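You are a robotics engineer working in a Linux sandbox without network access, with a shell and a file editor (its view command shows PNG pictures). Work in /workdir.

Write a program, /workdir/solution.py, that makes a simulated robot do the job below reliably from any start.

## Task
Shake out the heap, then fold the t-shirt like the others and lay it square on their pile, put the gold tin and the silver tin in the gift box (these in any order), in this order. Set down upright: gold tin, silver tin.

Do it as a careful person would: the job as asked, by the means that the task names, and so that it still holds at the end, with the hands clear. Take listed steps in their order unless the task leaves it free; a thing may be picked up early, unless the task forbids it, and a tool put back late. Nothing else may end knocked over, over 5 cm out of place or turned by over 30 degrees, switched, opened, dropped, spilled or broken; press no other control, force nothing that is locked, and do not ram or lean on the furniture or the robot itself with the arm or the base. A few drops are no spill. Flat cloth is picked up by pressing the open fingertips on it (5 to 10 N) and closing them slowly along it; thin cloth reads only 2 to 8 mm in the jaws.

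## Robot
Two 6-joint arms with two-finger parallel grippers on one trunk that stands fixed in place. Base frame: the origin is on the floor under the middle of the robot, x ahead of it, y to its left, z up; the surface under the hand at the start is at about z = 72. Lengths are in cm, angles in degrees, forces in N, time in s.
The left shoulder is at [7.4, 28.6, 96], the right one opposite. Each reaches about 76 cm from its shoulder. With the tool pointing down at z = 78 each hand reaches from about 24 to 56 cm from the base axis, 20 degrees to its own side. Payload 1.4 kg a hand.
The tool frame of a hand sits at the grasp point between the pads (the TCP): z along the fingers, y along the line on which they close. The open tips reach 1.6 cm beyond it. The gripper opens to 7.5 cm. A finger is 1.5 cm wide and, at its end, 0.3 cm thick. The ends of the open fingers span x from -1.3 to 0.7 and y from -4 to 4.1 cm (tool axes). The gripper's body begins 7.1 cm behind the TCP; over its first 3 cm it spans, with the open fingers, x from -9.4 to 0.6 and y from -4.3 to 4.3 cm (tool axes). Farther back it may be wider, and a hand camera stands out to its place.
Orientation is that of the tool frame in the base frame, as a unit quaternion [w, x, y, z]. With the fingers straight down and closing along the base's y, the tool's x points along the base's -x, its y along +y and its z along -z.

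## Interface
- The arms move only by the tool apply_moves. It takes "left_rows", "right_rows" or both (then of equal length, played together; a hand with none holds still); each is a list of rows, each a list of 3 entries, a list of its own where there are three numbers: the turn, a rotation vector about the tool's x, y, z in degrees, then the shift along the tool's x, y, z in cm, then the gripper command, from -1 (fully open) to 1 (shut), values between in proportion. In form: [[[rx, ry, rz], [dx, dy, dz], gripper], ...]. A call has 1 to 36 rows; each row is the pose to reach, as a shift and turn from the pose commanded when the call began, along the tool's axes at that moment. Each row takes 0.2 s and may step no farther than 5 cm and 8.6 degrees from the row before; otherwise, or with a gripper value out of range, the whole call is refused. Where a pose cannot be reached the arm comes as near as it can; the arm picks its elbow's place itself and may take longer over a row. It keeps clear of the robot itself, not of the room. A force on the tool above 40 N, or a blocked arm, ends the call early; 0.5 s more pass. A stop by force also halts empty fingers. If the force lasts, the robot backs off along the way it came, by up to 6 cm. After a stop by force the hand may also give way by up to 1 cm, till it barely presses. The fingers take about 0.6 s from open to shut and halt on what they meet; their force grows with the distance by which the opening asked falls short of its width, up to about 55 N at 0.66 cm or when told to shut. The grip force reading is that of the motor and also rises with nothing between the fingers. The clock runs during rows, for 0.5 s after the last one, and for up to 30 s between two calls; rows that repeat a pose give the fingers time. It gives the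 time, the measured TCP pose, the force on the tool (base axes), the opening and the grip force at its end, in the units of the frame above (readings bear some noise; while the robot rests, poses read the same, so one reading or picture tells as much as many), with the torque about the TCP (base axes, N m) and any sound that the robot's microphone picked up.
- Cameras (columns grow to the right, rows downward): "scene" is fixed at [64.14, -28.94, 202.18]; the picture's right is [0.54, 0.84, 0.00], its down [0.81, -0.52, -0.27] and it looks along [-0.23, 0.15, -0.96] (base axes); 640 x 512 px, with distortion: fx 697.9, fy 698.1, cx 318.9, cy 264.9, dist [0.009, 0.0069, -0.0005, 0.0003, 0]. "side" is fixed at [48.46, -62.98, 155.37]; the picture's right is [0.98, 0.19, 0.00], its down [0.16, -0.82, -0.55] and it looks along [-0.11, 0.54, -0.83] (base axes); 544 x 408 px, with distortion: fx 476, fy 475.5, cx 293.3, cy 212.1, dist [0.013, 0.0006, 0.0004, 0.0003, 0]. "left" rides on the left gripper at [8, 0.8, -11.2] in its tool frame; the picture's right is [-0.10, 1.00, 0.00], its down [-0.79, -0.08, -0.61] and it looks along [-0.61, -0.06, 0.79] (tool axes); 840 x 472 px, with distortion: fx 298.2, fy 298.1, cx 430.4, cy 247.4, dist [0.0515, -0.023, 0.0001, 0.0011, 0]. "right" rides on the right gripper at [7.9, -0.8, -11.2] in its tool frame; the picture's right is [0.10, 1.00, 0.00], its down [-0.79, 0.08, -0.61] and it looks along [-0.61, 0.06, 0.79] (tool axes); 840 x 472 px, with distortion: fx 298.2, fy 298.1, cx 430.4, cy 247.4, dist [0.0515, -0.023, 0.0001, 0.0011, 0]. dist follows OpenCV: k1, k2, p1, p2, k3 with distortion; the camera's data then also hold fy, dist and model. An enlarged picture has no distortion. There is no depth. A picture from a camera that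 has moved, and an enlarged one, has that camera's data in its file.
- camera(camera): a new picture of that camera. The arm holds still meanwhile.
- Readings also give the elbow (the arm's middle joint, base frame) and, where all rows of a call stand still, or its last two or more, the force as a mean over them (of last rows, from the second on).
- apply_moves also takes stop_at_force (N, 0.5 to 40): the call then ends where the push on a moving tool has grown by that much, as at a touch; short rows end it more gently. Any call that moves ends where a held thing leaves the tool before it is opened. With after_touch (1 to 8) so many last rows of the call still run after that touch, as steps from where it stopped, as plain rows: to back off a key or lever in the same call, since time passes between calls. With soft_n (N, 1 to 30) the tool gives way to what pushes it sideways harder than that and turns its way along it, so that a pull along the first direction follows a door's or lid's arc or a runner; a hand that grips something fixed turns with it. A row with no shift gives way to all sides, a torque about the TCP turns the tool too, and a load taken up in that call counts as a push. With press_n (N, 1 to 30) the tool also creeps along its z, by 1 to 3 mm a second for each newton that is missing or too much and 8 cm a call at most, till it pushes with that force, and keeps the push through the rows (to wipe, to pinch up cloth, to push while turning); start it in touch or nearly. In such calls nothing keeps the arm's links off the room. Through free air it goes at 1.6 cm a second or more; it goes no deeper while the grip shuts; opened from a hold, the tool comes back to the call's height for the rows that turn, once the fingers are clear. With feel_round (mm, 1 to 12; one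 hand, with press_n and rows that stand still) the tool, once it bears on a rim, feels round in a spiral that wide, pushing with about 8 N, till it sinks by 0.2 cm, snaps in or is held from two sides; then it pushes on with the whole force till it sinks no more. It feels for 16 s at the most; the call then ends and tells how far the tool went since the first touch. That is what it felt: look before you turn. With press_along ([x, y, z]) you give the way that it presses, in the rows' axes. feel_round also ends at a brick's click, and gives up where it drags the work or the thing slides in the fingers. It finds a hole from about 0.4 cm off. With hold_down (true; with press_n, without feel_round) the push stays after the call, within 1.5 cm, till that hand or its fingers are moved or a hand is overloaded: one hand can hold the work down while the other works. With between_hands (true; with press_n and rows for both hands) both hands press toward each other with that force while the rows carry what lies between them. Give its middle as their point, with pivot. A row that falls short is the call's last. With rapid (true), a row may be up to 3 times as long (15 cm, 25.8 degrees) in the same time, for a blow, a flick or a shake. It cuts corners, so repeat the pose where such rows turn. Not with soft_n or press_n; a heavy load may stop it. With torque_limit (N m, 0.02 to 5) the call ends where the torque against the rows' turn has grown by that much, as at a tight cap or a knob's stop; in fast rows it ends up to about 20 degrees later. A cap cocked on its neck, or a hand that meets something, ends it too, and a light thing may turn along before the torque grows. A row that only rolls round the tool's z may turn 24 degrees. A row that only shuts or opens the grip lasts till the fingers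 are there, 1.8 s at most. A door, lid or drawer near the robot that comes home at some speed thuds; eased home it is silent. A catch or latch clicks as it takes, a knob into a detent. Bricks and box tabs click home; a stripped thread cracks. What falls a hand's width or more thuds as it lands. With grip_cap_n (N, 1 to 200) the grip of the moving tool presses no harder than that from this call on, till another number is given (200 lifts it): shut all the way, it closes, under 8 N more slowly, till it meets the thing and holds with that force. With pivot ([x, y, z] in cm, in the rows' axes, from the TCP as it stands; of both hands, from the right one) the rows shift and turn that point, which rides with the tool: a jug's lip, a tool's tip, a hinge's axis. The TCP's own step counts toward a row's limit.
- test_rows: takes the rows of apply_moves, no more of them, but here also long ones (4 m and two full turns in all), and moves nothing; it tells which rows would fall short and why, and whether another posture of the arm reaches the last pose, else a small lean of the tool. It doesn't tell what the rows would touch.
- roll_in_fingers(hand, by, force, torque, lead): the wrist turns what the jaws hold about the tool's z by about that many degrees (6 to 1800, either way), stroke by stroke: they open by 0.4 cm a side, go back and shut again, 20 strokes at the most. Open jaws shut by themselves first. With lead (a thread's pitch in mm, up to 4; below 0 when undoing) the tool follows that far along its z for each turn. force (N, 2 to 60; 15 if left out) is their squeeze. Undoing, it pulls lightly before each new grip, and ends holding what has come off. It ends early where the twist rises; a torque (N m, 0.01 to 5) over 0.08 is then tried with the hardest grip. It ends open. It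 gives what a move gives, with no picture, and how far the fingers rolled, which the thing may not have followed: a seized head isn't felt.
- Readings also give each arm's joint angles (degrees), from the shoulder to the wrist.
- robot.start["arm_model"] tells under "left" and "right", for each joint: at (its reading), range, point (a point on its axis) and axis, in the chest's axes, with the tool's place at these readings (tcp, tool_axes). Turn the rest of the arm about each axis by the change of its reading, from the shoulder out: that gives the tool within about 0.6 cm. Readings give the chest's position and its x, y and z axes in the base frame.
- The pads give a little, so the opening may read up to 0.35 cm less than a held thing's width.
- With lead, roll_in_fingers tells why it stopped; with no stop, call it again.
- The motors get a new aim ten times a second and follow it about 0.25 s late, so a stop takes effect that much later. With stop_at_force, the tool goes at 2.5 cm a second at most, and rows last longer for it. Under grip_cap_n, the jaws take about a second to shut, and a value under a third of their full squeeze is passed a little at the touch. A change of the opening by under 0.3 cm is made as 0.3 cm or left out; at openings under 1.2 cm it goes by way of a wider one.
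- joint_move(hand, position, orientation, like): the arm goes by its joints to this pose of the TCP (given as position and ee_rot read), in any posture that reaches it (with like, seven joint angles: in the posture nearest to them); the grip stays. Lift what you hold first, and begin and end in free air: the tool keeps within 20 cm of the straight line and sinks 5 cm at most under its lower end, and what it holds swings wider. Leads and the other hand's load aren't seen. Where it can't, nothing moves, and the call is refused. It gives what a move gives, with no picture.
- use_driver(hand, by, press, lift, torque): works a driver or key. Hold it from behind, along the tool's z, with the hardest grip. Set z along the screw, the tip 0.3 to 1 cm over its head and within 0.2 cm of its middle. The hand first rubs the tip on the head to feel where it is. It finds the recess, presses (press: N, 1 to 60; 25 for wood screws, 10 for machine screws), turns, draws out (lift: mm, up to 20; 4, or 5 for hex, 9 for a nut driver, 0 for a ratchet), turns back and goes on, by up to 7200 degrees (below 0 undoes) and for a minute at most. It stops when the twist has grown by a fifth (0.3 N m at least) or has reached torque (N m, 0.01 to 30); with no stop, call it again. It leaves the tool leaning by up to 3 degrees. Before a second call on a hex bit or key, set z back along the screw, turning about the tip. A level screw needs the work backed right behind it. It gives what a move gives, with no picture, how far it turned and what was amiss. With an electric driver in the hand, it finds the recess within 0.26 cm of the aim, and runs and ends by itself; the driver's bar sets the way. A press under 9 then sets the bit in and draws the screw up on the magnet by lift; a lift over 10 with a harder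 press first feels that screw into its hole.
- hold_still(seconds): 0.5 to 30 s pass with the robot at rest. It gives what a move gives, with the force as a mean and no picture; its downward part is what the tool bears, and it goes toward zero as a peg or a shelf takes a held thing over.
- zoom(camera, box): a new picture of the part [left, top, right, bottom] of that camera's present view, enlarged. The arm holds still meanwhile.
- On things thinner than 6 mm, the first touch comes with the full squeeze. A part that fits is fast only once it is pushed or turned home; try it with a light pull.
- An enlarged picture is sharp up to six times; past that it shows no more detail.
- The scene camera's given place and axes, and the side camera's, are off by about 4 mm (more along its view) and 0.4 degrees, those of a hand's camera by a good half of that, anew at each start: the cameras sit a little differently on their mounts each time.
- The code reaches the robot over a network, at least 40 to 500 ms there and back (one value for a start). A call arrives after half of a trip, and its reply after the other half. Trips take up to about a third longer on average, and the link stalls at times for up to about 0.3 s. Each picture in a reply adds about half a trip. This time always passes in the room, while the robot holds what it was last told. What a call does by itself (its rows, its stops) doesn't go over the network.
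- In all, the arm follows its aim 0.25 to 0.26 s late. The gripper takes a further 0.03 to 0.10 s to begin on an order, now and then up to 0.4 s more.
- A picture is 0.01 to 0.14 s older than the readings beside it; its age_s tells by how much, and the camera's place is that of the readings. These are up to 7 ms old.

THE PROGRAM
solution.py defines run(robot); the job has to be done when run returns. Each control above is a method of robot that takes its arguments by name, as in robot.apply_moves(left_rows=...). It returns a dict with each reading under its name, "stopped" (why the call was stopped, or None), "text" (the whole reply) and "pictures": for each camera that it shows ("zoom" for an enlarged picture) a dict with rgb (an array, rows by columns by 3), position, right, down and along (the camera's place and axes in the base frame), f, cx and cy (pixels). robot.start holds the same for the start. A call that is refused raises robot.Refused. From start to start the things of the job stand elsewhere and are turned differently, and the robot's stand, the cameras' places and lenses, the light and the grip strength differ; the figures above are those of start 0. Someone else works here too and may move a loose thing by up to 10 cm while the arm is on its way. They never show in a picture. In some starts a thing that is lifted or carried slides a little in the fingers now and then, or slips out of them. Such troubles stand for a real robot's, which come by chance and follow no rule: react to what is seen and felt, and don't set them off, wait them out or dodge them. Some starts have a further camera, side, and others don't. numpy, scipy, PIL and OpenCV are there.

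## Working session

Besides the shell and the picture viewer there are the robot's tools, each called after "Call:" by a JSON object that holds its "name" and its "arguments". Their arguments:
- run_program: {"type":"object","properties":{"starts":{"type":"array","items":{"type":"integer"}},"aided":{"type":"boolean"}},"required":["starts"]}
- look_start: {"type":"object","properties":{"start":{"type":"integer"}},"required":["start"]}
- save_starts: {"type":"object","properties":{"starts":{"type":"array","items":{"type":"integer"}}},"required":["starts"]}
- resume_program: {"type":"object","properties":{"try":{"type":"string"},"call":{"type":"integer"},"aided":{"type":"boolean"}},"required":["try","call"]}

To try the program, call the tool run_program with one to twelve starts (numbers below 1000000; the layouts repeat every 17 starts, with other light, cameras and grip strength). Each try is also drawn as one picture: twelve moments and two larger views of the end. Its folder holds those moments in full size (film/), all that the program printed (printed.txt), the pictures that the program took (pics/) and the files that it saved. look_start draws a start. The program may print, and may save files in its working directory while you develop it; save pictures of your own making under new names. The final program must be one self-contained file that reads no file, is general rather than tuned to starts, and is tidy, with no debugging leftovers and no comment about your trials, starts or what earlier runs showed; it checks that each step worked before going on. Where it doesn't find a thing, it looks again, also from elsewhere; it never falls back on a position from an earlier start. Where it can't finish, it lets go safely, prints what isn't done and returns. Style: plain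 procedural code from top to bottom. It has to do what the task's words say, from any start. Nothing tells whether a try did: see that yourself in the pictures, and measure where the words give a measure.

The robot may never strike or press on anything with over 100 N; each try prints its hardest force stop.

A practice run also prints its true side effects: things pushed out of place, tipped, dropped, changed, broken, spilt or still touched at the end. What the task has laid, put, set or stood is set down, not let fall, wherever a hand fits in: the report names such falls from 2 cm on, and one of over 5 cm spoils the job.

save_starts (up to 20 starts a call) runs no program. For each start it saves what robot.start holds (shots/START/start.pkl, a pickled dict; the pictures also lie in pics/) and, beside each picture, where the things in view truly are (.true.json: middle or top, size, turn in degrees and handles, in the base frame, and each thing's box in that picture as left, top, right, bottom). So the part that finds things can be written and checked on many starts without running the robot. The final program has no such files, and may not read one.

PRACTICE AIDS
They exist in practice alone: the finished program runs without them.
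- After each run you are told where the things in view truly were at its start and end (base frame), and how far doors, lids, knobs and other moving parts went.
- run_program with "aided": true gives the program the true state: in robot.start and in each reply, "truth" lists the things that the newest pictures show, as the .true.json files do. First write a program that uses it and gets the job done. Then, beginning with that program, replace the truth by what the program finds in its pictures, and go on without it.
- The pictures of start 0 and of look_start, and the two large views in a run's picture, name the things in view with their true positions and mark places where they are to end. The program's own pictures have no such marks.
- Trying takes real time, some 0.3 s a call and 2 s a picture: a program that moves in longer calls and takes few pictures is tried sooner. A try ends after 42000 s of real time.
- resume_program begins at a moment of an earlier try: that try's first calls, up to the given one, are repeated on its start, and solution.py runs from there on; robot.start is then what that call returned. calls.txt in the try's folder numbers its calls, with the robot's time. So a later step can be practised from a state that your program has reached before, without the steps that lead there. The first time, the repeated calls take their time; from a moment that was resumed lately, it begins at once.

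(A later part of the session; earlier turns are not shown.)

Call:
{"name": "run_program", "arguments": {"starts": [170,172,177,178,179,180,181,182,183,185]}}

```text
start 170: the program ran to its end; ended at 697 s after 375 calls; force stops 0; side effects: none; picture: runs/070_start170/film.png
truly, at the start (base frame, cm): teal promo t-shirt middle [53.8, -41.2, 75.5], its own corners (two of the hem, then the upper outer ends) [[59.9, -38.7, 72.1], [54.8, -43.4, 72.1], [43.0, -40.1, 72.1], [51.4, -37.2, 72.1]], the middle of its top edge [52.3, -39.0, 79.7], 17% lying open; gold tin middle [42.5, 0.9, 75.3], turned -113.0 degrees; gift box top [53.4, -7.9, 72.8], turned -113.0 degrees; silver tin middle [39.6, -5.9, 75.3], turned -113.0 degrees; barcode reader power key middle [38.0, 26.2, 76.3], slid to -0.0 (shut 0.0, open 0.2); barcode reader clear key middle [36.6, 23.8, 76.3], slid to -0.0 (shut 0.0, open 0.2); barcode reader middle [39.0, 24.0, 74.2], turned -30.0 degrees; gift tray middle [47.9, -5.5, 72.5], turned -113.0 degrees; gift box middle [53.4, -7.9, 74.9], turned -113.0 degrees; strawberry wafer pack middle [57.0, 38.5, 73.1], turned -86.0 degrees
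truly, at the end (base frame, cm): teal promo t-shirt middle [50.1, -84.3, 80.1], its own corners (two of the hem, then the upper outer ends) [[61.0, -83.9, 79.2], [59.5, -89.2, 79.0], [53.9, -83.0, 79.7], [48.3, -87.7, 79.5]], the middle of its top edge [62.7, -82.9, 79.5], 28% lying open; gold tin middle [57.0, -5.4, 75.7], turned -111.0 degrees; gift box top [54.6, -6.4, 72.8], turned -97.0 degrees; silver tin middle [52.2, -7.8, 75.7], turned -101.0 degrees; barcode reader power key middle [38.0, 26.2, 76.3], slid to -0.0 (shut 0.0, open 0.2); barcode reader clear key middle [36.6, 23.8, 76.3], slid to -0.0 (shut 0.0, open 0.2); barcode reader middle [39.0, 24.0, 74.2], turned -30.0 degrees; strawberry wafer pack middle [57.0, 38.5, 73.1], turned -86.0 degrees
truly, parts that move: barcode reader power key slides from 0 (shut) to 2 (open) mm: -0 at the start, -0 to -0 on the way, -0 at the end; barcode reader clear key slides from 0 (shut) to 2 (open) mm: -0 at the start, -0 to -0 on the way, -0 at the end

start 172: the program ran to its end; ended at 700 s after 311 calls; force stops 0; side effects: none; picture: runs/070_start172/film.png
truly, at the start (base frame, cm): teal promo t-shirt middle [46.3, -32.1, 75.6], its own corners (two of the hem, then the upper outer ends) [[45.9, -39.5, 72.2], [44.2, -30.9, 74.0], [56.4, -30.6, 72.1], [38.6, -37.5, 72.1]], the middle of its top edge [51.1, -22.8, 72.3], 17% lying open; gold tin middle [34.3, 10.2, 75.3], turned -102.0 degrees; gift box top [46.7, 3.7, 72.8], turned -102.0 degrees; silver tin middle [32.7, 3.0, 75.3], turned -102.0 degrees; barcode reader clear key middle [31.6, 33.8, 76.3], slid to -0.0 (shut 0.0, open 0.2); gift tray middle [40.9, 5.0, 72.5], turned -102.0 degrees; barcode reader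 power key middle [33.0, 36.2, 76.3], slid to -0.0 (shut 0.0, open 0.2); gift box middle [46.7, 3.7, 74.9], turned -102.0 degrees; barcode reader middle [34.0, 34.0, 74.2], turned -30.0 degrees
truly, at the end (base frame, cm): teal promo t-shirt middle [48.4, -60.1, 80.0], its own corners (two of the hem, then the upper outer ends) [[60.4, -62.2, 78.1], [54.7, -64.7, 79.3], [54.4, -58.2, 80.5], [50.3, -65.2, 79.2]], the middle of its top edge [58.3, -66.7, 78.4], 28% lying open; gold tin middle [49.2, 1.6, 75.7], turned -67.0 degrees; gift box top [46.8, 3.3, 72.8], turned -101.0 degrees; silver tin middle [45.1, 5.0, 75.7], turned -89.0 degrees; barcode reader power key middle [33.0, 36.2, 76.3], slid to -0.0 (shut 0.0, open 0.2); barcode reader clear key middle [31.6, 33.8, 76.3], slid to -0.0 (shut 0.0, open 0.2); barcode reader middle [34.0, 34.0, 74.2], turned -30.0 degrees; folded teal t-shirt middle [47.5, -60.1, 77.8], turned -119.0 degrees; folded teal t-shirt middle [48.1, -59.4, 75.7], turned -118.0 degrees; folded teal t-shirt middle [47.3, -59.7, 73.6], turned -120.0 degrees; t-shirt board middle [47.1, -60.0, 72.3], turned -120.0 degrees; strawberry wafer pack middle [52.0, 48.5, 73.1], turned -86.0 degrees
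truly, parts that move: barcode reader clear key slides from 0 (shut) to 2 (open) mm: -0 at the start, -0 to -0 on the way, -0 at the end; barcode reader power key slides from 0 (shut) to 2 (open) mm: -0 at the start, -0 to -0 on the way, -0 at the end

start 177: the program ran to its end; ended at 1350 s after 600 calls; force stops 0; side effects: promo tee is still touched; picture: runs/070_start177/film.png
truly, at the start (base frame, cm): teal promo t-shirt middle [51.3, -42.1, 75.6], its own corners (two of the hem, then the upper outer ends) [[50.9, -49.5, 72.3], [49.2, -40.9, 74.0], [61.4, -40.6, 72.1], [43.6, -47.5, 72.1]], the middle of its top edge [56.1, -32.8, 72.3], 17% lying open; gold tin middle [41.4, -0.6, 75.3], turned -110.0 degrees; gift box top [52.9, -8.7, 72.8], turned -110.0 degrees; silver tin middle [38.9, -7.6, 75.3], turned -110.0 degrees; barcode reader power key middle [38.0, 26.2, 76.3], slid to -0.0 (shut 0.0, open 0.2); barcode reader clear key middle [36.6, 23.8, 76.3], slid to -0.0 (shut 0.0, open 0.2); gift tray middle [47.2, -6.6, 72.5], turned -110.0 degrees; barcode reader middle [39.0, 24.0, 74.2], turned -30.0 degrees; gift box middle [52.9, -8.7, 74.9], turned -110.0 degrees; strawberry wafer pack middle [57.0, 38.5, 73.1], turned -86.0 degrees
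truly, at the end (base frame, cm): teal promo t-shirt middle [38.2, -19.4, 72.8], its own corners (two of the hem, then the upper outer ends) [[58.8, -34.2, 73.4], [55.2, -2.4, 72.2], [32.4, 3.5, 74.4], [36.4, -40.2, 75.1]], the middle of its top edge [25.7, -21.0, 69.0], 63% lying open; gold tin middle [65.8, 22.4, 75.3], turned -89.0 degrees; gift box top [79.4, 18.6, 72.8], turned -90.0 degrees; silver tin middle [65.9, 15.0, 75.3], turned -89.0 degrees; gift tray middle [73.4, 18.8, 72.5], turned -89.0 degrees; barcode reader middle [39.0, 24.0, 74.2], turned -30.0 degrees; barcode reader clear key middle [36.6, 23.8, 76.3], slid to -0.0 (shut 0.0, open 0.2); barcode reader power key middle [38.0, 26.2, 76.3], slid to -0.0 (shut 0.0, open 0.2); gift box middle [79.4, 18.6, 74.9], turned -90.0 degrees; strawberry wafer pack middle [57.0, 38.5, 73.1], turned -86.0 degrees
truly, parts that move: barcode reader power key slides from 0 (shut) to 2 (open) mm: -0 at the start, -0 to -0 on the way, -0 at the end; barcode reader clear key slides from 0 (shut) to 2 (open) mm: -0 at the start, -0 to -0 on the way, -0 at the end
TIME

start 178: the program ran to its end; ended at 1326 s after 684 calls; force stops 0; side effects: gift tray was pushed out of place; promo tee is still touched; picture: runs/070_start178/film.png
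truly, at the start (base frame, cm): teal promo t-shirt middle [52.7, -47.9, 75.6], its own corners (two of the hem, then the upper outer ends) [[53.1, -40.6, 72.3], [54.8, -49.1, 74.0], [42.6, -49.5, 72.1], [60.4, -42.5, 72.1]], the middle of its top edge [47.9, -57.2, 72.3], 16% lying open; gold tin middle [37.7, -3.2, 75.3], turned -84.0 degrees; gift box top [51.5, -5.5, 72.8], turned -84.0 degrees; silver tin middle [38.5, -10.6, 75.3], turned -84.0 degrees; barcode reader power key middle [38.0, 21.2, 76.3], slid to -0.0 (shut 0.0, open 0.2); barcode reader clear key middle [36.6, 18.8, 76.3], slid to -0.0 (shut 0.0, open 0.2); barcode reader middle [39.0, 19.0, 74.2], turned -30.0 degrees; strawberry wafer pack middle [57.0, 33.5, 73.1], turned -86.0 degrees; gift tray middle [45.5, -6.1, 72.5], turned -84.0 degrees; gift box middle [51.5, -5.5, 74.9], turned -84.0 degrees
truly, at the end (base frame, cm): teal promo t-shirt middle [38.9, -15.2, 73.0], its own corners (two of the hem, then the upper outer ends) [[57.8, -31.3, 72.6], [55.2, -1.0, 72.2], [37.3, 1.2, 72.1], [36.0, -37.9, 72.1]], the middle of its top edge [40.3, -11.6, 72.8], 57% lying open; gold tin middle [64.9, 16.3, 75.3], turned -97.0 degrees; gift box top [77.8, 10.8, 72.8], turned -98.0 degrees; silver tin middle [63.9, 8.9, 75.3], turned -97.0 degrees; gift tray middle [71.9, 11.6, 72.5], turned -97.0 degrees; barcode reader middle [39.0, 19.0, 74.2], turned -30.0 degrees; gift box middle [77.8, 10.8, 74.9], turned -98.0 degrees; barcode reader clear key middle [36.6, 18.8, 76.3], slid to -0.0 (shut 0.0, open 0.2); barcode reader power key middle [38.0, 21.2, 76.3], slid to -0.0 (shut 0.0, open 0.2); strawberry wafer pack middle [57.0, 33.5, 73.1], turned -86.0 degrees
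truly, parts that move: barcode reader power key slides from 0 (shut) to 2 (open) mm: -0 at the start, -0 to -0 on the way, -0 at the end; barcode reader clear key slides from 0 (shut) to 2 (open) mm: -0 at the start, -0 to -0 on the way, -0 at the end
TIME

start 179: the program ran to its end; ended at 614 s after 334 calls; force stops 0; side effects: none; picture: runs/070_start179/film.png
truly, at the start (base frame, cm): teal promo t-shirt middle [40.2, -33.9, 75.5], its own corners (two of the hem, then the upper outer ends) [[34.1, -36.4, 72.1], [39.2, -31.6, 72.1], [51.0, -34.9, 72.1], [42.5, -37.8, 72.1]], the middle of its top edge [41.7, -36.1, 79.6], 17% lying open; gold tin middle [27.5, 11.6, 75.3], turned -81.0 degrees; gift box top [41.5, 10.0, 72.8], turned -81.0 degrees; silver tin middle [28.7, 4.3, 75.3], turned -81.0 degrees; barcode reader power key middle [28.0, 36.2, 76.3], slid to -0.0 (shut 0.0, open 0.2); barcode reader clear key middle [26.6, 33.8, 76.3], slid to -0.0 (shut 0.0, open 0.2); barcode reader middle [29.0, 34.0, 74.2], turned -30.0 degrees; strawberry wafer pack middle [47.0, 48.5, 73.1], turned -86.0 degrees; gift box middle [41.5, 10.0, 74.9], turned -81.0 degrees; gift tray middle [35.5, 9.1, 72.5], turned -81.0 degrees
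truly, at the end (base frame, cm): teal promo t-shirt middle [42.6, -68.5, 80.1], its own corners (two of the hem, then the upper outer ends) [[52.5, -72.4, 79.0], [46.5, -79.8, 79.6], [45.1, -67.0, 80.0], [45.0, -73.1, 78.9]], the middle of its top edge [52.7, -74.0, 79.7], 27% lying open; gold tin middle [43.7, 8.1, 75.7], turned -59.0 degrees; gift box top [40.9, 9.7, 72.8], turned -81.0 degrees; silver tin middle [39.2, 10.5, 75.7], turned -60.0 degrees; barcode reader power key middle [28.0, 36.2, 76.3], slid to -0.0 (shut 0.0, open 0.2); barcode reader clear key middle [26.6, 33.8, 76.3], slid to -0.0 (shut 0.0, open 0.2); barcode reader middle [29.0, 34.0, 74.2], turned -30.0 degrees; folded teal t-shirt middle [42.9, -68.8, 77.8], turned -113.0 degrees; strawberry wafer pack middle [47.0, 48.5, 73.1], turned -86.0 degrees; folded teal t-shirt middle [43.5, -68.5, 75.7], turned -112.0 degrees; folded teal t-shirt middle [42.7, -68.7, 73.6], turned -115.0 degrees; t-shirt board middle [42.6, -68.7, 72.3], turned -114.0 degrees; gift box middle [40.9, 9.7, 74.9], turned -81.0 degrees; gift tray middle [34.8, 8.7, 72.5], turned -81.0 degrees
truly, parts that move: barcode reader power key slides from 0 (shut) to 2 (open) mm: -0 at the start, -0 to -0 on the way, -0 at the end; barcode reader clear key slides from 0 (shut) to 2 (open) mm: -0 at the start, -0 to -0 on the way, -0 at the end; cardboard liner flap turns from 0 (shut) to 93 (open) degrees: 93 at the start, 93 to 93 on the way, 93 at the end

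start 180: the program ran to its end; ended at 533 s after 280 calls; force stops 0; side effects: none; picture: runs/070_start180/film.png
truly, at the start (base frame, cm): teal promo t-shirt middle [52.7, -37.9, 75.6], its own corners (two of the hem, then the upper outer ends) [[53.1, -30.6, 72.3], [54.8, -39.1, 74.0], [42.6, -39.5, 72.1], [60.4, -32.5, 72.1]], the middle of its top edge [47.9, -47.2, 72.3], 16% lying open; gold tin middle [37.2, 4.4, 75.3], turned -83.0 degrees; gift box top [51.1, 2.5, 72.8], turned -83.0 degrees; silver tin middle [38.1, -2.9, 75.3], turned -83.0 degrees; gift tray middle [45.1, 1.7, 72.5], turned -83.0 degrees; gift box middle [51.1, 2.5, 74.9], turned -83.0 degrees; barcode reader clear key middle [36.6, 28.8, 76.3], slid to -0.0 (shut 0.0, open 0.2); barcode reader middle [39.0, 29.0, 74.2], turned -30.0 degrees; barcode reader power key middle [38.0, 31.2, 76.3], slid to -0.0 (shut 0.0, open 0.2)
truly, at the end (base frame, cm): teal promo t-shirt middle [50.3, -69.8, 80.1], its own corners (two of the hem, then the upper outer ends) [[58.5, -69.5, 79.0], [59.8, -74.5, 79.0], [49.0, -68.2, 80.4], [54.7, -67.8, 78.9]], the middle of its top edge [63.4, -70.1, 79.0], 27% lying open; gold tin middle [52.6, 1.2, 75.7], turned -64.0 degrees; gift box top [50.2, 3.0, 72.8], turned -82.0 degrees; silver tin middle [47.6, 4.4, 75.7], turned -63.0 degrees; barcode reader power key middle [38.0, 31.2, 76.3], slid to -0.0 (shut 0.0, open 0.2); barcode reader clear key middle [36.6, 28.8, 76.3], slid to -0.0 (shut 0.0, open 0.2); barcode reader middle [39.0, 29.0, 74.2], turned -30.0 degrees; folded teal t-shirt middle [52.1, -69.1, 77.8], turned -85.0 degrees; folded teal t-shirt middle [52.8, -68.1, 75.7], turned -84.0 degrees;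 strawberry wafer pack middle [57.0, 43.5, 73.1], turned -86.0 degrees; folded teal t-shirt middle [52.3, -69.0, 73.6], turned -87.0 degrees; t-shirt board middle [52.1, -69.2, 72.3], turned -86.0 degrees
truly, parts that move: barcode reader clear key slides from 0 (shut) to 2 (open) mm: -0 at the start, -0 to -0 on the way, -0 at the end; barcode reader power key slides from 0 (shut) to 2 (open) mm: -0 at the start, -0 to -0 on the way, -0 at the end

start 181: the program ran to its end; ended at 701 s after 374 calls; force stops 0; side effects: none; picture: runs/070_start181/film.png
truly, at the start (base frame, cm): teal promo t-shirt middle [56.3, -47.1, 75.6], its own corners (two of the hem, then the upper outer ends) [[55.9, -54.5, 72.3], [54.2, -45.9, 74.0], [66.4, -45.6, 72.1], [48.6, -52.5, 72.1]], the middle of its top edge [61.1, -37.8, 72.3], 17% lying open; gold tin middle [42.8, -5.8, 75.3], turned -90.0 degrees; gift box top [56.3, -9.4, 72.8], turned -90.0 degrees; silver tin middle [42.8, -13.2, 75.3], turned -90.0 degrees; barcode reader clear key middle [41.6, 18.8, 76.3], slid to -0.0 (shut 0.0, open 0.2); barcode reader power key middle [43.0, 21.2, 76.3], slid to -0.0 (shut 0.0, open 0.2); barcode reader middle [44.0, 19.0, 74.2], turned -30.0 degrees; gift tray middle [50.3, -9.5, 72.5], turned -90.0 degrees; gift box middle [56.3, -9.4, 74.9], turned -90.0 degrees
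truly, at the end (base frame, cm): teal promo t-shirt middle [55.9, -75.7, 80.0], its own corners (two of the hem, then the upper outer ends) [[67.4, -69.8, 78.1], [63.9, -75.4, 79.0], [56.8, -71.4, 79.7], [60.6, -78.9, 79.0]], the middle of its top edge [67.9, -76.1, 79.1], 27% lying open; gold tin middle [59.4, -7.9, 75.7], turned -98.0 degrees; gift box top [56.2, -8.6, 72.8], turned -90.0 degrees; silver tin middle [55.3, -9.1, 75.7], turned -91.0 degrees; barcode reader power key middle [43.0, 21.2, 76.3], slid to -0.0 (shut 0.0, open 0.2); barcode reader clear key middle [41.6, 18.8, 76.3], slid to -0.0 (shut 0.0, open 0.2); barcode reader middle [44.0, 19.0, 74.2], turned -30.0 degrees
truly, parts that move: barcode reader clear key slides from 0 (shut) to 2 (open) mm: -0 at the start, -0 to -0 on the way, -0 at the end; barcode reader power key slides from 0 (shut) to 2 (open) mm: -0 at the start, -0 to -0 on the way, -0 at the end

start 182: the program ran to its end; ended at 547 s after 305 calls; force stops 0; side effects: none; picture: runs/070_start182/film.png
truly, at the start (base frame, cm): teal promo t-shirt middle [43.8, -41.1, 75.5], its own corners (two of the hem, then the upper outer ends) [[49.9, -38.7, 72.1], [44.8, -43.4, 72.1], [33.0, -40.1, 72.1], [41.4, -37.2, 72.1]], the middle of its top edge [42.3, -39.0, 79.7], 17% lying open; gold tin middle [30.7, 0.1, 75.3], turned -111.0 degrees; gift box top [42.0, -8.2, 72.8], turned -111.0 degrees; silver tin middle [28.0, -6.8, 75.3], turned -111.0 degrees; barcode reader clear key middle [26.6, 23.8, 76.3], slid to -0.0 (shut 0.0, open 0.2); gift tray middle [36.4, -6.1, 72.5], turned -111.0 degrees; barcode reader power key middle [28.0, 26.2, 76.3], slid to -0.0 (shut 0.0, open 0.2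); barcode reader middle [29.0, 24.0, 74.2], turned -30.0 degrees; gift box middle [42.0, -8.2, 74.9], turned -111.0 degrees
truly, at the end (base frame, cm): teal promo t-shirt middle [40.6, -78.0, 80.1], its own corners (two of the hem, then the upper outer ends) [[52.6, -78.4, 79.0], [47.7, -83.8, 79.3], [44.2, -76.4, 80.0], [41.0, -82.9, 78.9]], the middle of its top edge [53.3, -82.1, 79.2], 28% lying open; gold tin middle [43.8, -4.3, 75.7], turned -116.0 degrees; gift box top [41.8, -6.0, 72.8], turned -97.0 degrees; silver tin middle [39.7, -7.9, 75.7], turned -109.0 degrees; barcode reader power key middle [27.9, 26.2, 76.3], slid to -0.0 (shut 0.0, open 0.2); barcode reader clear key middle [26.5, 23.8, 76.3], slid to -0.0 (shut 0.0, open 0.2); barcode reader middle [29.0, 24.0, 74.2], turned -30.0 degrees; strawberry wafer pack middle [47.0, 38.5, 73.1], turned -86.0 degrees; folded teal t-shirt middle [40.5, -78.1, 77.8], turned -110.0 degrees; folded teal t-shirt middle [41.1, -78.0, 75.7], turned -109.0 degrees; folded teal t-shirt middle [40.3, -78.2, 73.6], turned -111.0 degrees; t-shirt board middle [40.4, -78.1, 72.3], turned -110.0 degrees
truly, parts that move: barcode reader clear key slides from 0 (shut) to 2 (open) mm: -0 at the start, -0 to -0 on the way, -0 at the end; barcode reader power key slides from 0 (shut) to 2 (open) mm: -0 at the start, -0 to -0 on the way, -0 at the end

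start 183: the program ran to its end; ended at 1399 s after 708 calls; force stops 0; side effects: promo tee is still touched; picture: runs/070_start183/film.png
truly, at the start (base frame, cm): teal promo t-shirt middle [51.3, -47.1, 75.6], its own corners (two of the hem, then the upper outer ends) [[50.9, -54.5, 72.3], [49.2, -45.9, 74.0], [61.4, -45.6, 72.1], [43.6, -52.5, 72.1]], the middle of its top edge [56.1, -37.8, 72.3], 17% lying open; gold tin middle [39.1, -4.2, 75.3], turned -101.0 degrees; gift box top [51.6, -10.3, 72.8], turned -101.0 degrees; silver tin middle [37.7, -11.4, 75.3], turned -101.0 degrees; barcode reader clear key middle [36.6, 18.8, 76.3], slid to -0.0 (shut 0.0, open 0.2); barcode reader power key middle [38.0, 21.2, 76.3], slid to -0.0 (shut 0.0, open 0.2); barcode reader middle [39.0, 19.0, 74.2], turned -30.0 degrees; gift tray middle [45.7, -9.2, 72.5], turned -101.0 degrees; gift box middle [51.6, -10.3, 74.9], turned -101.0 degrees
truly, at the end (base frame, cm): teal promo t-shirt middle [35.7, -15.1, 73.0], its own corners (two of the hem, then the upper outer ends) [[37.2, -43.7, 72.9], [41.9, -21.9, 73.1], [37.8, 10.9, 72.1], [47.4, -27.7, 72.1]], the middle of its top edge [40.9, -0.8, 72.2], 41% lying open; gold tin middle [64.4, 17.5, 75.3], turned -89.0 degrees; gift box top [78.0, 14.0, 72.8], turned -89.0 degrees; silver tin middle [64.5, 10.1, 75.3], turned -89.0 degrees; barcode reader clear key middle [36.6, 18.8, 76.3], slid to -0.0 (shut 0.0, open 0.2); barcode reader middle [39.0, 19.0, 74.2], turned -30.0 degrees; barcode reader power key middle [38.0, 21.2, 76.3], slid to -0.0 (shut 0.0, open 0.2); strawberry wafer pack middle [57.0, 33.5, 73.1], turned -86.0 degrees; gift tray middle [71.9, 14.0, 72.5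], turned -89.0 degrees; folded teal t-shirt middle [49.4, -77.3, 77.8], turned -108.0 degrees; folded teal t-shirt middle [50.0, -77.3, 75.7], turned -107.0 degrees; folded teal t-shirt middle [49.4, -77.2, 73.6], turned -110.0 degrees; t-shirt board middle [49.2, -76.9, 72.3], turned -108.0 degrees; gift box middle [78.0, 14.0, 74.9], turned -89.0 degrees
truly, parts that move: barcode reader clear key slides from 0 (shut) to 2 (open) mm: -0 at the start, -0 to -0 on the way, -0 at the end; barcode reader power key slides from 0 (shut) to 2 (open) mm: -0 at the start, -0 to -0 on the way, -0 at the end
TIME

start 185: the program ran to its end; ended at 604 s after 314 calls; force stops 0; side effects: none; picture: runs/070_start185/film.png
truly, at the start (base frame, cm): teal promo t-shirt middle [52.7, -37.9, 75.6], its own corners (two of the hem, then the upper outer ends) [[53.1, -30.6, 72.3], [54.8, -39.1, 74.0], [42.6, -39.5, 72.1], [60.4, -32.5, 72.1]], the middle of its top edge [47.9, -47.2, 72.3], 16% lying open; gold tin middle [36.6, 6.2, 75.3], turned -90.0 degrees; gift box top [50.1, 2.5, 72.8], turned -90.0 degrees; silver tin middle [36.6, -1.2, 75.3], turned -90.0 degrees; gift tray middle [44.1, 2.5, 72.5], turned -90.0 degrees; gift box middle [50.1, 2.5, 74.9], turned -90.0 degrees; barcode reader clear key middle [36.6, 28.8, 76.3], slid to -0.0 (shut 0.0, open 0.2); barcode reader power key middle [38.0, 31.2, 76.3], slid to -0.0 (shut 0.0, open 0.2); barcode reader middle [39.0, 29.0, 74.2], turned -30.0 degrees
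truly, at the end (base frame, cm): teal promo t-shirt middle [49.6, -74.7, 79.9], its own corners (two of the hem, then the upper outer ends) [[61.8, -74.4, 78.8], [59.5, -81.1, 79.2], [52.9, -72.8, 80.2], [49.0, -79.4, 78.9]], the middle of its top edge [61.1, -76.5, 79.6], 28% lying open; gold tin middle [53.4, 2.2, 75.7], turned -71.0 degrees; gift box top [51.0, 3.5, 72.8], turned -86.0 degrees; silver tin middle [48.9, 5.2, 75.7], turned -73.0 degrees; barcode reader middle [39.0, 29.0, 74.2], turned -30.0 degrees; folded teal t-shirt middle [49.7, -74.5, 77.8], turned -99.0 degrees; folded teal t-shirt middle [50.2, -74.6, 75.7], turned -98.0 degrees; folded teal t-shirt middle [49.6, -75.4, 73.6], turned -100.0 degrees; t-shirt board middle [49.4, -74.5, 72.3], turned -100.0 degrees
truly, parts that move: barcode reader clear key slides from 0 (shut) to 2 (open) mm: -0 at the start, -0 to -0 on the way, -0 at the end; barcode reader power key slides from 0 (shut) to 2 (open) mm: -0 at the start, -0 to -0 on the way, -0 at the end
```

```bash
cd /workdir; for d in runs/070_start*; do echo == $d; grep -E '^(hem [0-9]|PACKET|TROUBLE|HELD|ONPILE)|TEXT' $d/log.txt | cut -c1-125; done; cat tmp/laid.py; python3 tmp/laid.py 070 170 172 177 178 179 180 181 182 183 185
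```

```text
== runs/070_start170
hem 23.2 3.79
PACKET [46.3, -4.3] -106.18 print -101.79 along -10.23 14.17 near -11.81 far 6.81 fill 89.91 crease 0.0
HELD [-0.6, 1.4] -1.1 [0.2, 0.2] 0.02 by [1.9, -2.7] 0.5 22.8 0.25 0.9 word 12.17
HELD [-1.4, 0.3] 4.26 [-0.3, 0.2] 0.02 by [2.1, -3.4] 0.66 23.3 0.16 0.9 word 12.0
HELD [-0.5, 0.7] -1.9 [-0.6, 0.2] 0.02 by [2.7, -3.6] 0.03 23.3 0.5 0.65 word 12.64
ONPILE [-0.3, -0.3] 0.7 out 1.43 [1.0, 0.2, -1.2, -1.0] crease 0.0 0.04
== runs/070_start172
hem 24.18 5.76
PACKET [44.9, 1.7] -106.94 print -105.7 along -10.25 14.66 near -10.16 far 10.27 fill 91.78 crease 0.0
HELD [0.4, 0.4] -4.99 [0.2, 0.4] 0.01 by [2.0, -1.1] 0.5 20.6 0.25 0.9 word 11.58
ONPILE [0.7, -0.1] -3.92 out 1.3 [-1.2, -1.2, -0.8, -0.2] crease 0.0 0.02
== runs/070_start177
hem 23.5 4.41
PACKET [47.1, -2.3] -115.83 print -118.35 along -7.79 17.25 near -12.44 far 8.44 fill 84.96 crease 1.19
HELD [-1.4, -0.4] 4.65 [-1.6, -0.0] 0.17 by [4.5, -2.4] 0.5 22.6 0.25 0.9 word 13.99
HELD [-2.7, -0.5] 11.1 [-1.6, -1.3] 0.08 by [4.5, -2.4] 0.5 22.6 0.25 0.9 word 13.3
HELD [-1.3, 0.4] 6.15 [-0.6, 0.2] 0.07 by [5.6, -2.1] -1.17 23.3 1.14 0.78 word 13.23
HELD [-0.7, 0.8] 4.18 [0.4, 0.2] 0.03 by [6.1, -2.3] -2.09 23.3 1.63 0.4 word 13.56
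ONPILE [-0.8, -0.0] 4.11 out 2.36 [1.8, -0.5, -0.5, -0.8] crease 0.0 0.04
TROUBLE the shirt does not lie neat on the pile
== runs/070_start178
hem 22.21 1.82
PACKET [44.1, -2.4] -103.08 print -106.94 along -10.09 15.17 near -11.91 far 7.8 fill 89.58 crease 0.0
HELD [-1.3, 1.0] 0.02 [1.4, 0.7] 0.07 by [2.1, -2.4] 0.5 22.7 0.25 0.9 word 11.69
HELD [-0.8, -0.3] -0.23 [0.2, -0.8] 0.16 by [2.6, -3.0] 0.5 22.6 0.25 1.27 word 11.37
HELD [-0.5, 0.1] -2.01 [1.0, 0.2] 0.19 by [2.6, -3.0] 0.5 22.6 0.25 1.27 word 11.29
HELD [-0.7, 0.1] -2.71 [1.2, -0.0] 0.19 by [2.6, -3.0] 0.5 22.6 0.25 1.27 word 11.34
HELD [-0.6, 0.1] -0.5 [0.7, -0.0] 0.16 by [2.6, -3.0] 0.5 22.6 0.25 1.27 word 12.03
HELD [-0.7, -0.3] -0.81 [-0.3, -0.3] 0.06 by [2.6, -3.0] 0.5 22.6 0.25 1.27 word 11.47
ONPILE [-0.7, -1.4] 1.97 out 2.09 [2.0, 1.5, -1.2, -1.0] crease 0.0 0.06
TROUBLE the shirt does not lie neat on the pile
TROUBLE the shirt was not found
hem 24.23 5.85
PACKET [43.8, -0.6] -100.77 print -98.89 along -9.24 15.29 near -11.47 far 8.73 fill 90.63 crease 0.0
HELD [-1.7, 1.4] -1.52 [1.4, 1.2] 0.03 by [2.9, -2.4] 0.5 22.7 0.25 0.9 word 12.09
HELD [-0.6, -0.0] 5.48 [0.7, 0.4] 0.08 by [3.6, -3.2] 0.73 22.75 0.13 1.02 word 11.35
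HELD [0.1, -0.4] -1.72 [-0.0, -0.0] 0.16 by [3.9, -3.2] -0.09 22.22 0.57 1.15 word 11.04
HELD [0.2, -0.0] -3.13 [-0.0, 0.2] 0.19 by [3.9, -3.2] -0.09 22.22 0.57 1.15 word 12.23
HELD [0.2, 0.4] -2.59 [-1.3, 0.4] 0.2 by [3.9, -3.2] -0.09 22.22 0.57 1.15 word 12.67
HELD [0.2, 0.1] -4.5 [-0.8, -0.0] 0.33 by [3.9, -3.2] -0.09 22.22 0.57 1.15 word 12.43
ONPILE [0.2, -1.6] 2.96 out 2.56 [1.8, 2.5, -1.5, -0.8] crease 1.56 0.14
TROUBLE the shirt does not lie neat on the pile
== runs/070_start179
hem 24.24 5.89
PACKET [46.1, 0.1] -109.04 print -109.7 along -9.89 14.78 near -12.49 far 6.91 fill 91.47 crease 0.0
HELD [-0.0, -0.0] 0.0 [0.2, 0.7] 0.0 by [2.8, -2.9] 0.5 22.8 0.25 0.9 word 0
ONPILE [0.2, 0.1] -1.63 out 0.82 [-1.0, -1.5, -1.0, 0.0] crease 0.0 0.02
== runs/070_start180
hem 24.3 6.0
PACKET [46.0, -3.1] -108.41 print -111.13 along -10.53 15.25 near -11.87 far 7.34 fill 90.22 crease 0.0
HELD [-1.1, 0.2] 3.49 [0.4, -0.6] 0.07 by [2.0, -2.4] 0.5 22.7 0.25 0.9 word 12.41
ONPILE [-0.6, -0.9] 1.17 out 1.71 [1.8, 0.8, -1.0, -1.5] crease 0.88 0.05
== runs/070_start181
hem 23.5 4.39
PACKET [48.8, -4.1] -104.5 print -106.68 along -9.75 14.77 near -11.65 far 8.32 fill 90.21 crease 0.0
HELD [0.7, 0.7] -1.62 [1.4, 1.2] 0.08 by [2.6, -2.3] 0.5 22.5 0.25 0.9 word 11.06
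HELD [0.8, 0.4] 0.14 [0.4, 0.2] 0.06 by [2.3, -2.7] 0.74 21.98 0.12 1.02 word 11.34
ONPILE [0.8, -0.1] -0.82 out 0.82 [-0.8, -0.8, -0.2, -0.2] crease 0.0 0.03
== runs/070_start182
hem 23.45 4.3
PACKET [45.0, 1.7] -107.12 print -105.49 along -10.38 15.21 near -10.87 far 8.96 fill 92.2 crease 0.0
HELD [0.2, 1.1] -4.64 [0.4, 0.2] 0.02 by [2.0, -1.6] 0.5 21.4 0.25 0.9 word 11.44
HELD [-0.0, 0.6] -3.09 [0.4, 0.2] 0.02 by [1.9, -2.2] 1.2 22.11 -0.12 1.02 word 11.83
ONPILE [0.2, -0.1] -0.82 out 1.19 [-0.2, -0.2, -0.8, 0.0] crease 0.0 0.02
== runs/070_start183
TROUBLE the shirt was not found
hem 24.41 6.23
PACKET [48.1, -4.3] -107.78 print -110.88 along -9.74 15.94 near -11.9 far 7.92 fill 90.67 crease 0.0
HELD [0.2, -0.1] 4.3 [0.2, 0.2] 0.06 by [3.1, -2.6] 0.5 22.8 0.25 0.9 word 12.2
ONPILE [0.3, -1.2] 6.18 out 2.87 [2.8, 0.8, -0.8, -1.0] crease 0.0 0.06
TROUBLE the shirt does not lie neat on the pile
hem 24.07 5.54
PACKET [48.2, -4.1] -104.29 print -105.91 along -9.84 15.42 near -12.7 far 8.76 fill 90.94 crease 0.0
HELD [-0.1, -0.7] 1.74 [-1.6, -1.0] 0.06 by [2.7, -3.4] 0.5 22.8 0.25 0.9 word 12.89
HELD [-0.2, -0.4] 2.78 [-0.0, 0.2] 0.17 by [2.7, -3.1] 0.24 23.3 0.39 0.65 word 12.86
HELD [-0.3, -0.5] 0.97 [0.4, 1.4] 0.13 by [2.7, -3.1] 0.24 23.3 0.39 0.65 word 12.74
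HELD [-0.4, -0.4] 4.8 [-1.0, -0.6] 0.14 by [2.8, -2.8] 0.09 21.96 0.47 0.15 word 12.49
HELD [0.2, 0.1] 0.94 [-0.6, -0.6] 0.2 by [3.0, -2.6] -0.63 22.36 0.85 -0.1 word 12.58
HELD [0.0, -0.4] 1.82 [-0.8, -0.0] 0.22 by [3.0, -2.6] -0.63 22.36 0.85 -0.1 word 12.49
ONPILE [0.2, -0.5] 3.85 out 1.43 [1.2, 0.2, -1.2, -0.5] crease 0.88 0.25
TROUBLE the shirt does not lie neat on the pile
== runs/070_start185
hem 23.34 4.08
PACKET [47.0, -0.9] -108.99 print -111.74 along -9.28 14.72 near -11.81 far 7.61 fill 93.13 crease 0.0
HELD [-0.2, 0.9] 9.83 [1.2, 1.4] 0.02 by [3.0, -2.8] 0.5 22.8 0.25 0.9 word 12.77
HELD [-0.5, 0.5] 6.96 [1.0, 0.2] 0.04 by [3.1, -3.2] -0.97 22.42 1.04 0.78 word 12.44
HELD [-0.0, 0.3] 3.65 [1.0, 0.4] 0.02 by [3.3, -3.5] -2.02 22.37 1.59 1.15 word 12.41
ONPILE [0.1, -0.3] 4.22 out 0.82 [0.2, 0.2, -0.2, -0.2] crease 0.0 0.02
import sys, glob, cv2, numpy as np
run = sys.argv[1]; ims = []
for s in sys.argv[2:]:
    f = sorted(glob.glob('runs/%s_start%s/z_*_laid_scene.png' % (run, s)))
    if not f: continue
    im = cv2.resize(cv2.imread(f[-1]), (420, 420)); cv2.putText(im, s, (5, 25), 0, 0.8, (0, 0, 255), 2); ims.append(im)
while len(ims) % 4: ims.append(np.zeros_like(ims[0]))
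cv2.imwrite('tmp/m.png', np.vstack([np.hstack(ims[i:i + 4]) for i in range(0, len(ims), 4)]))
```

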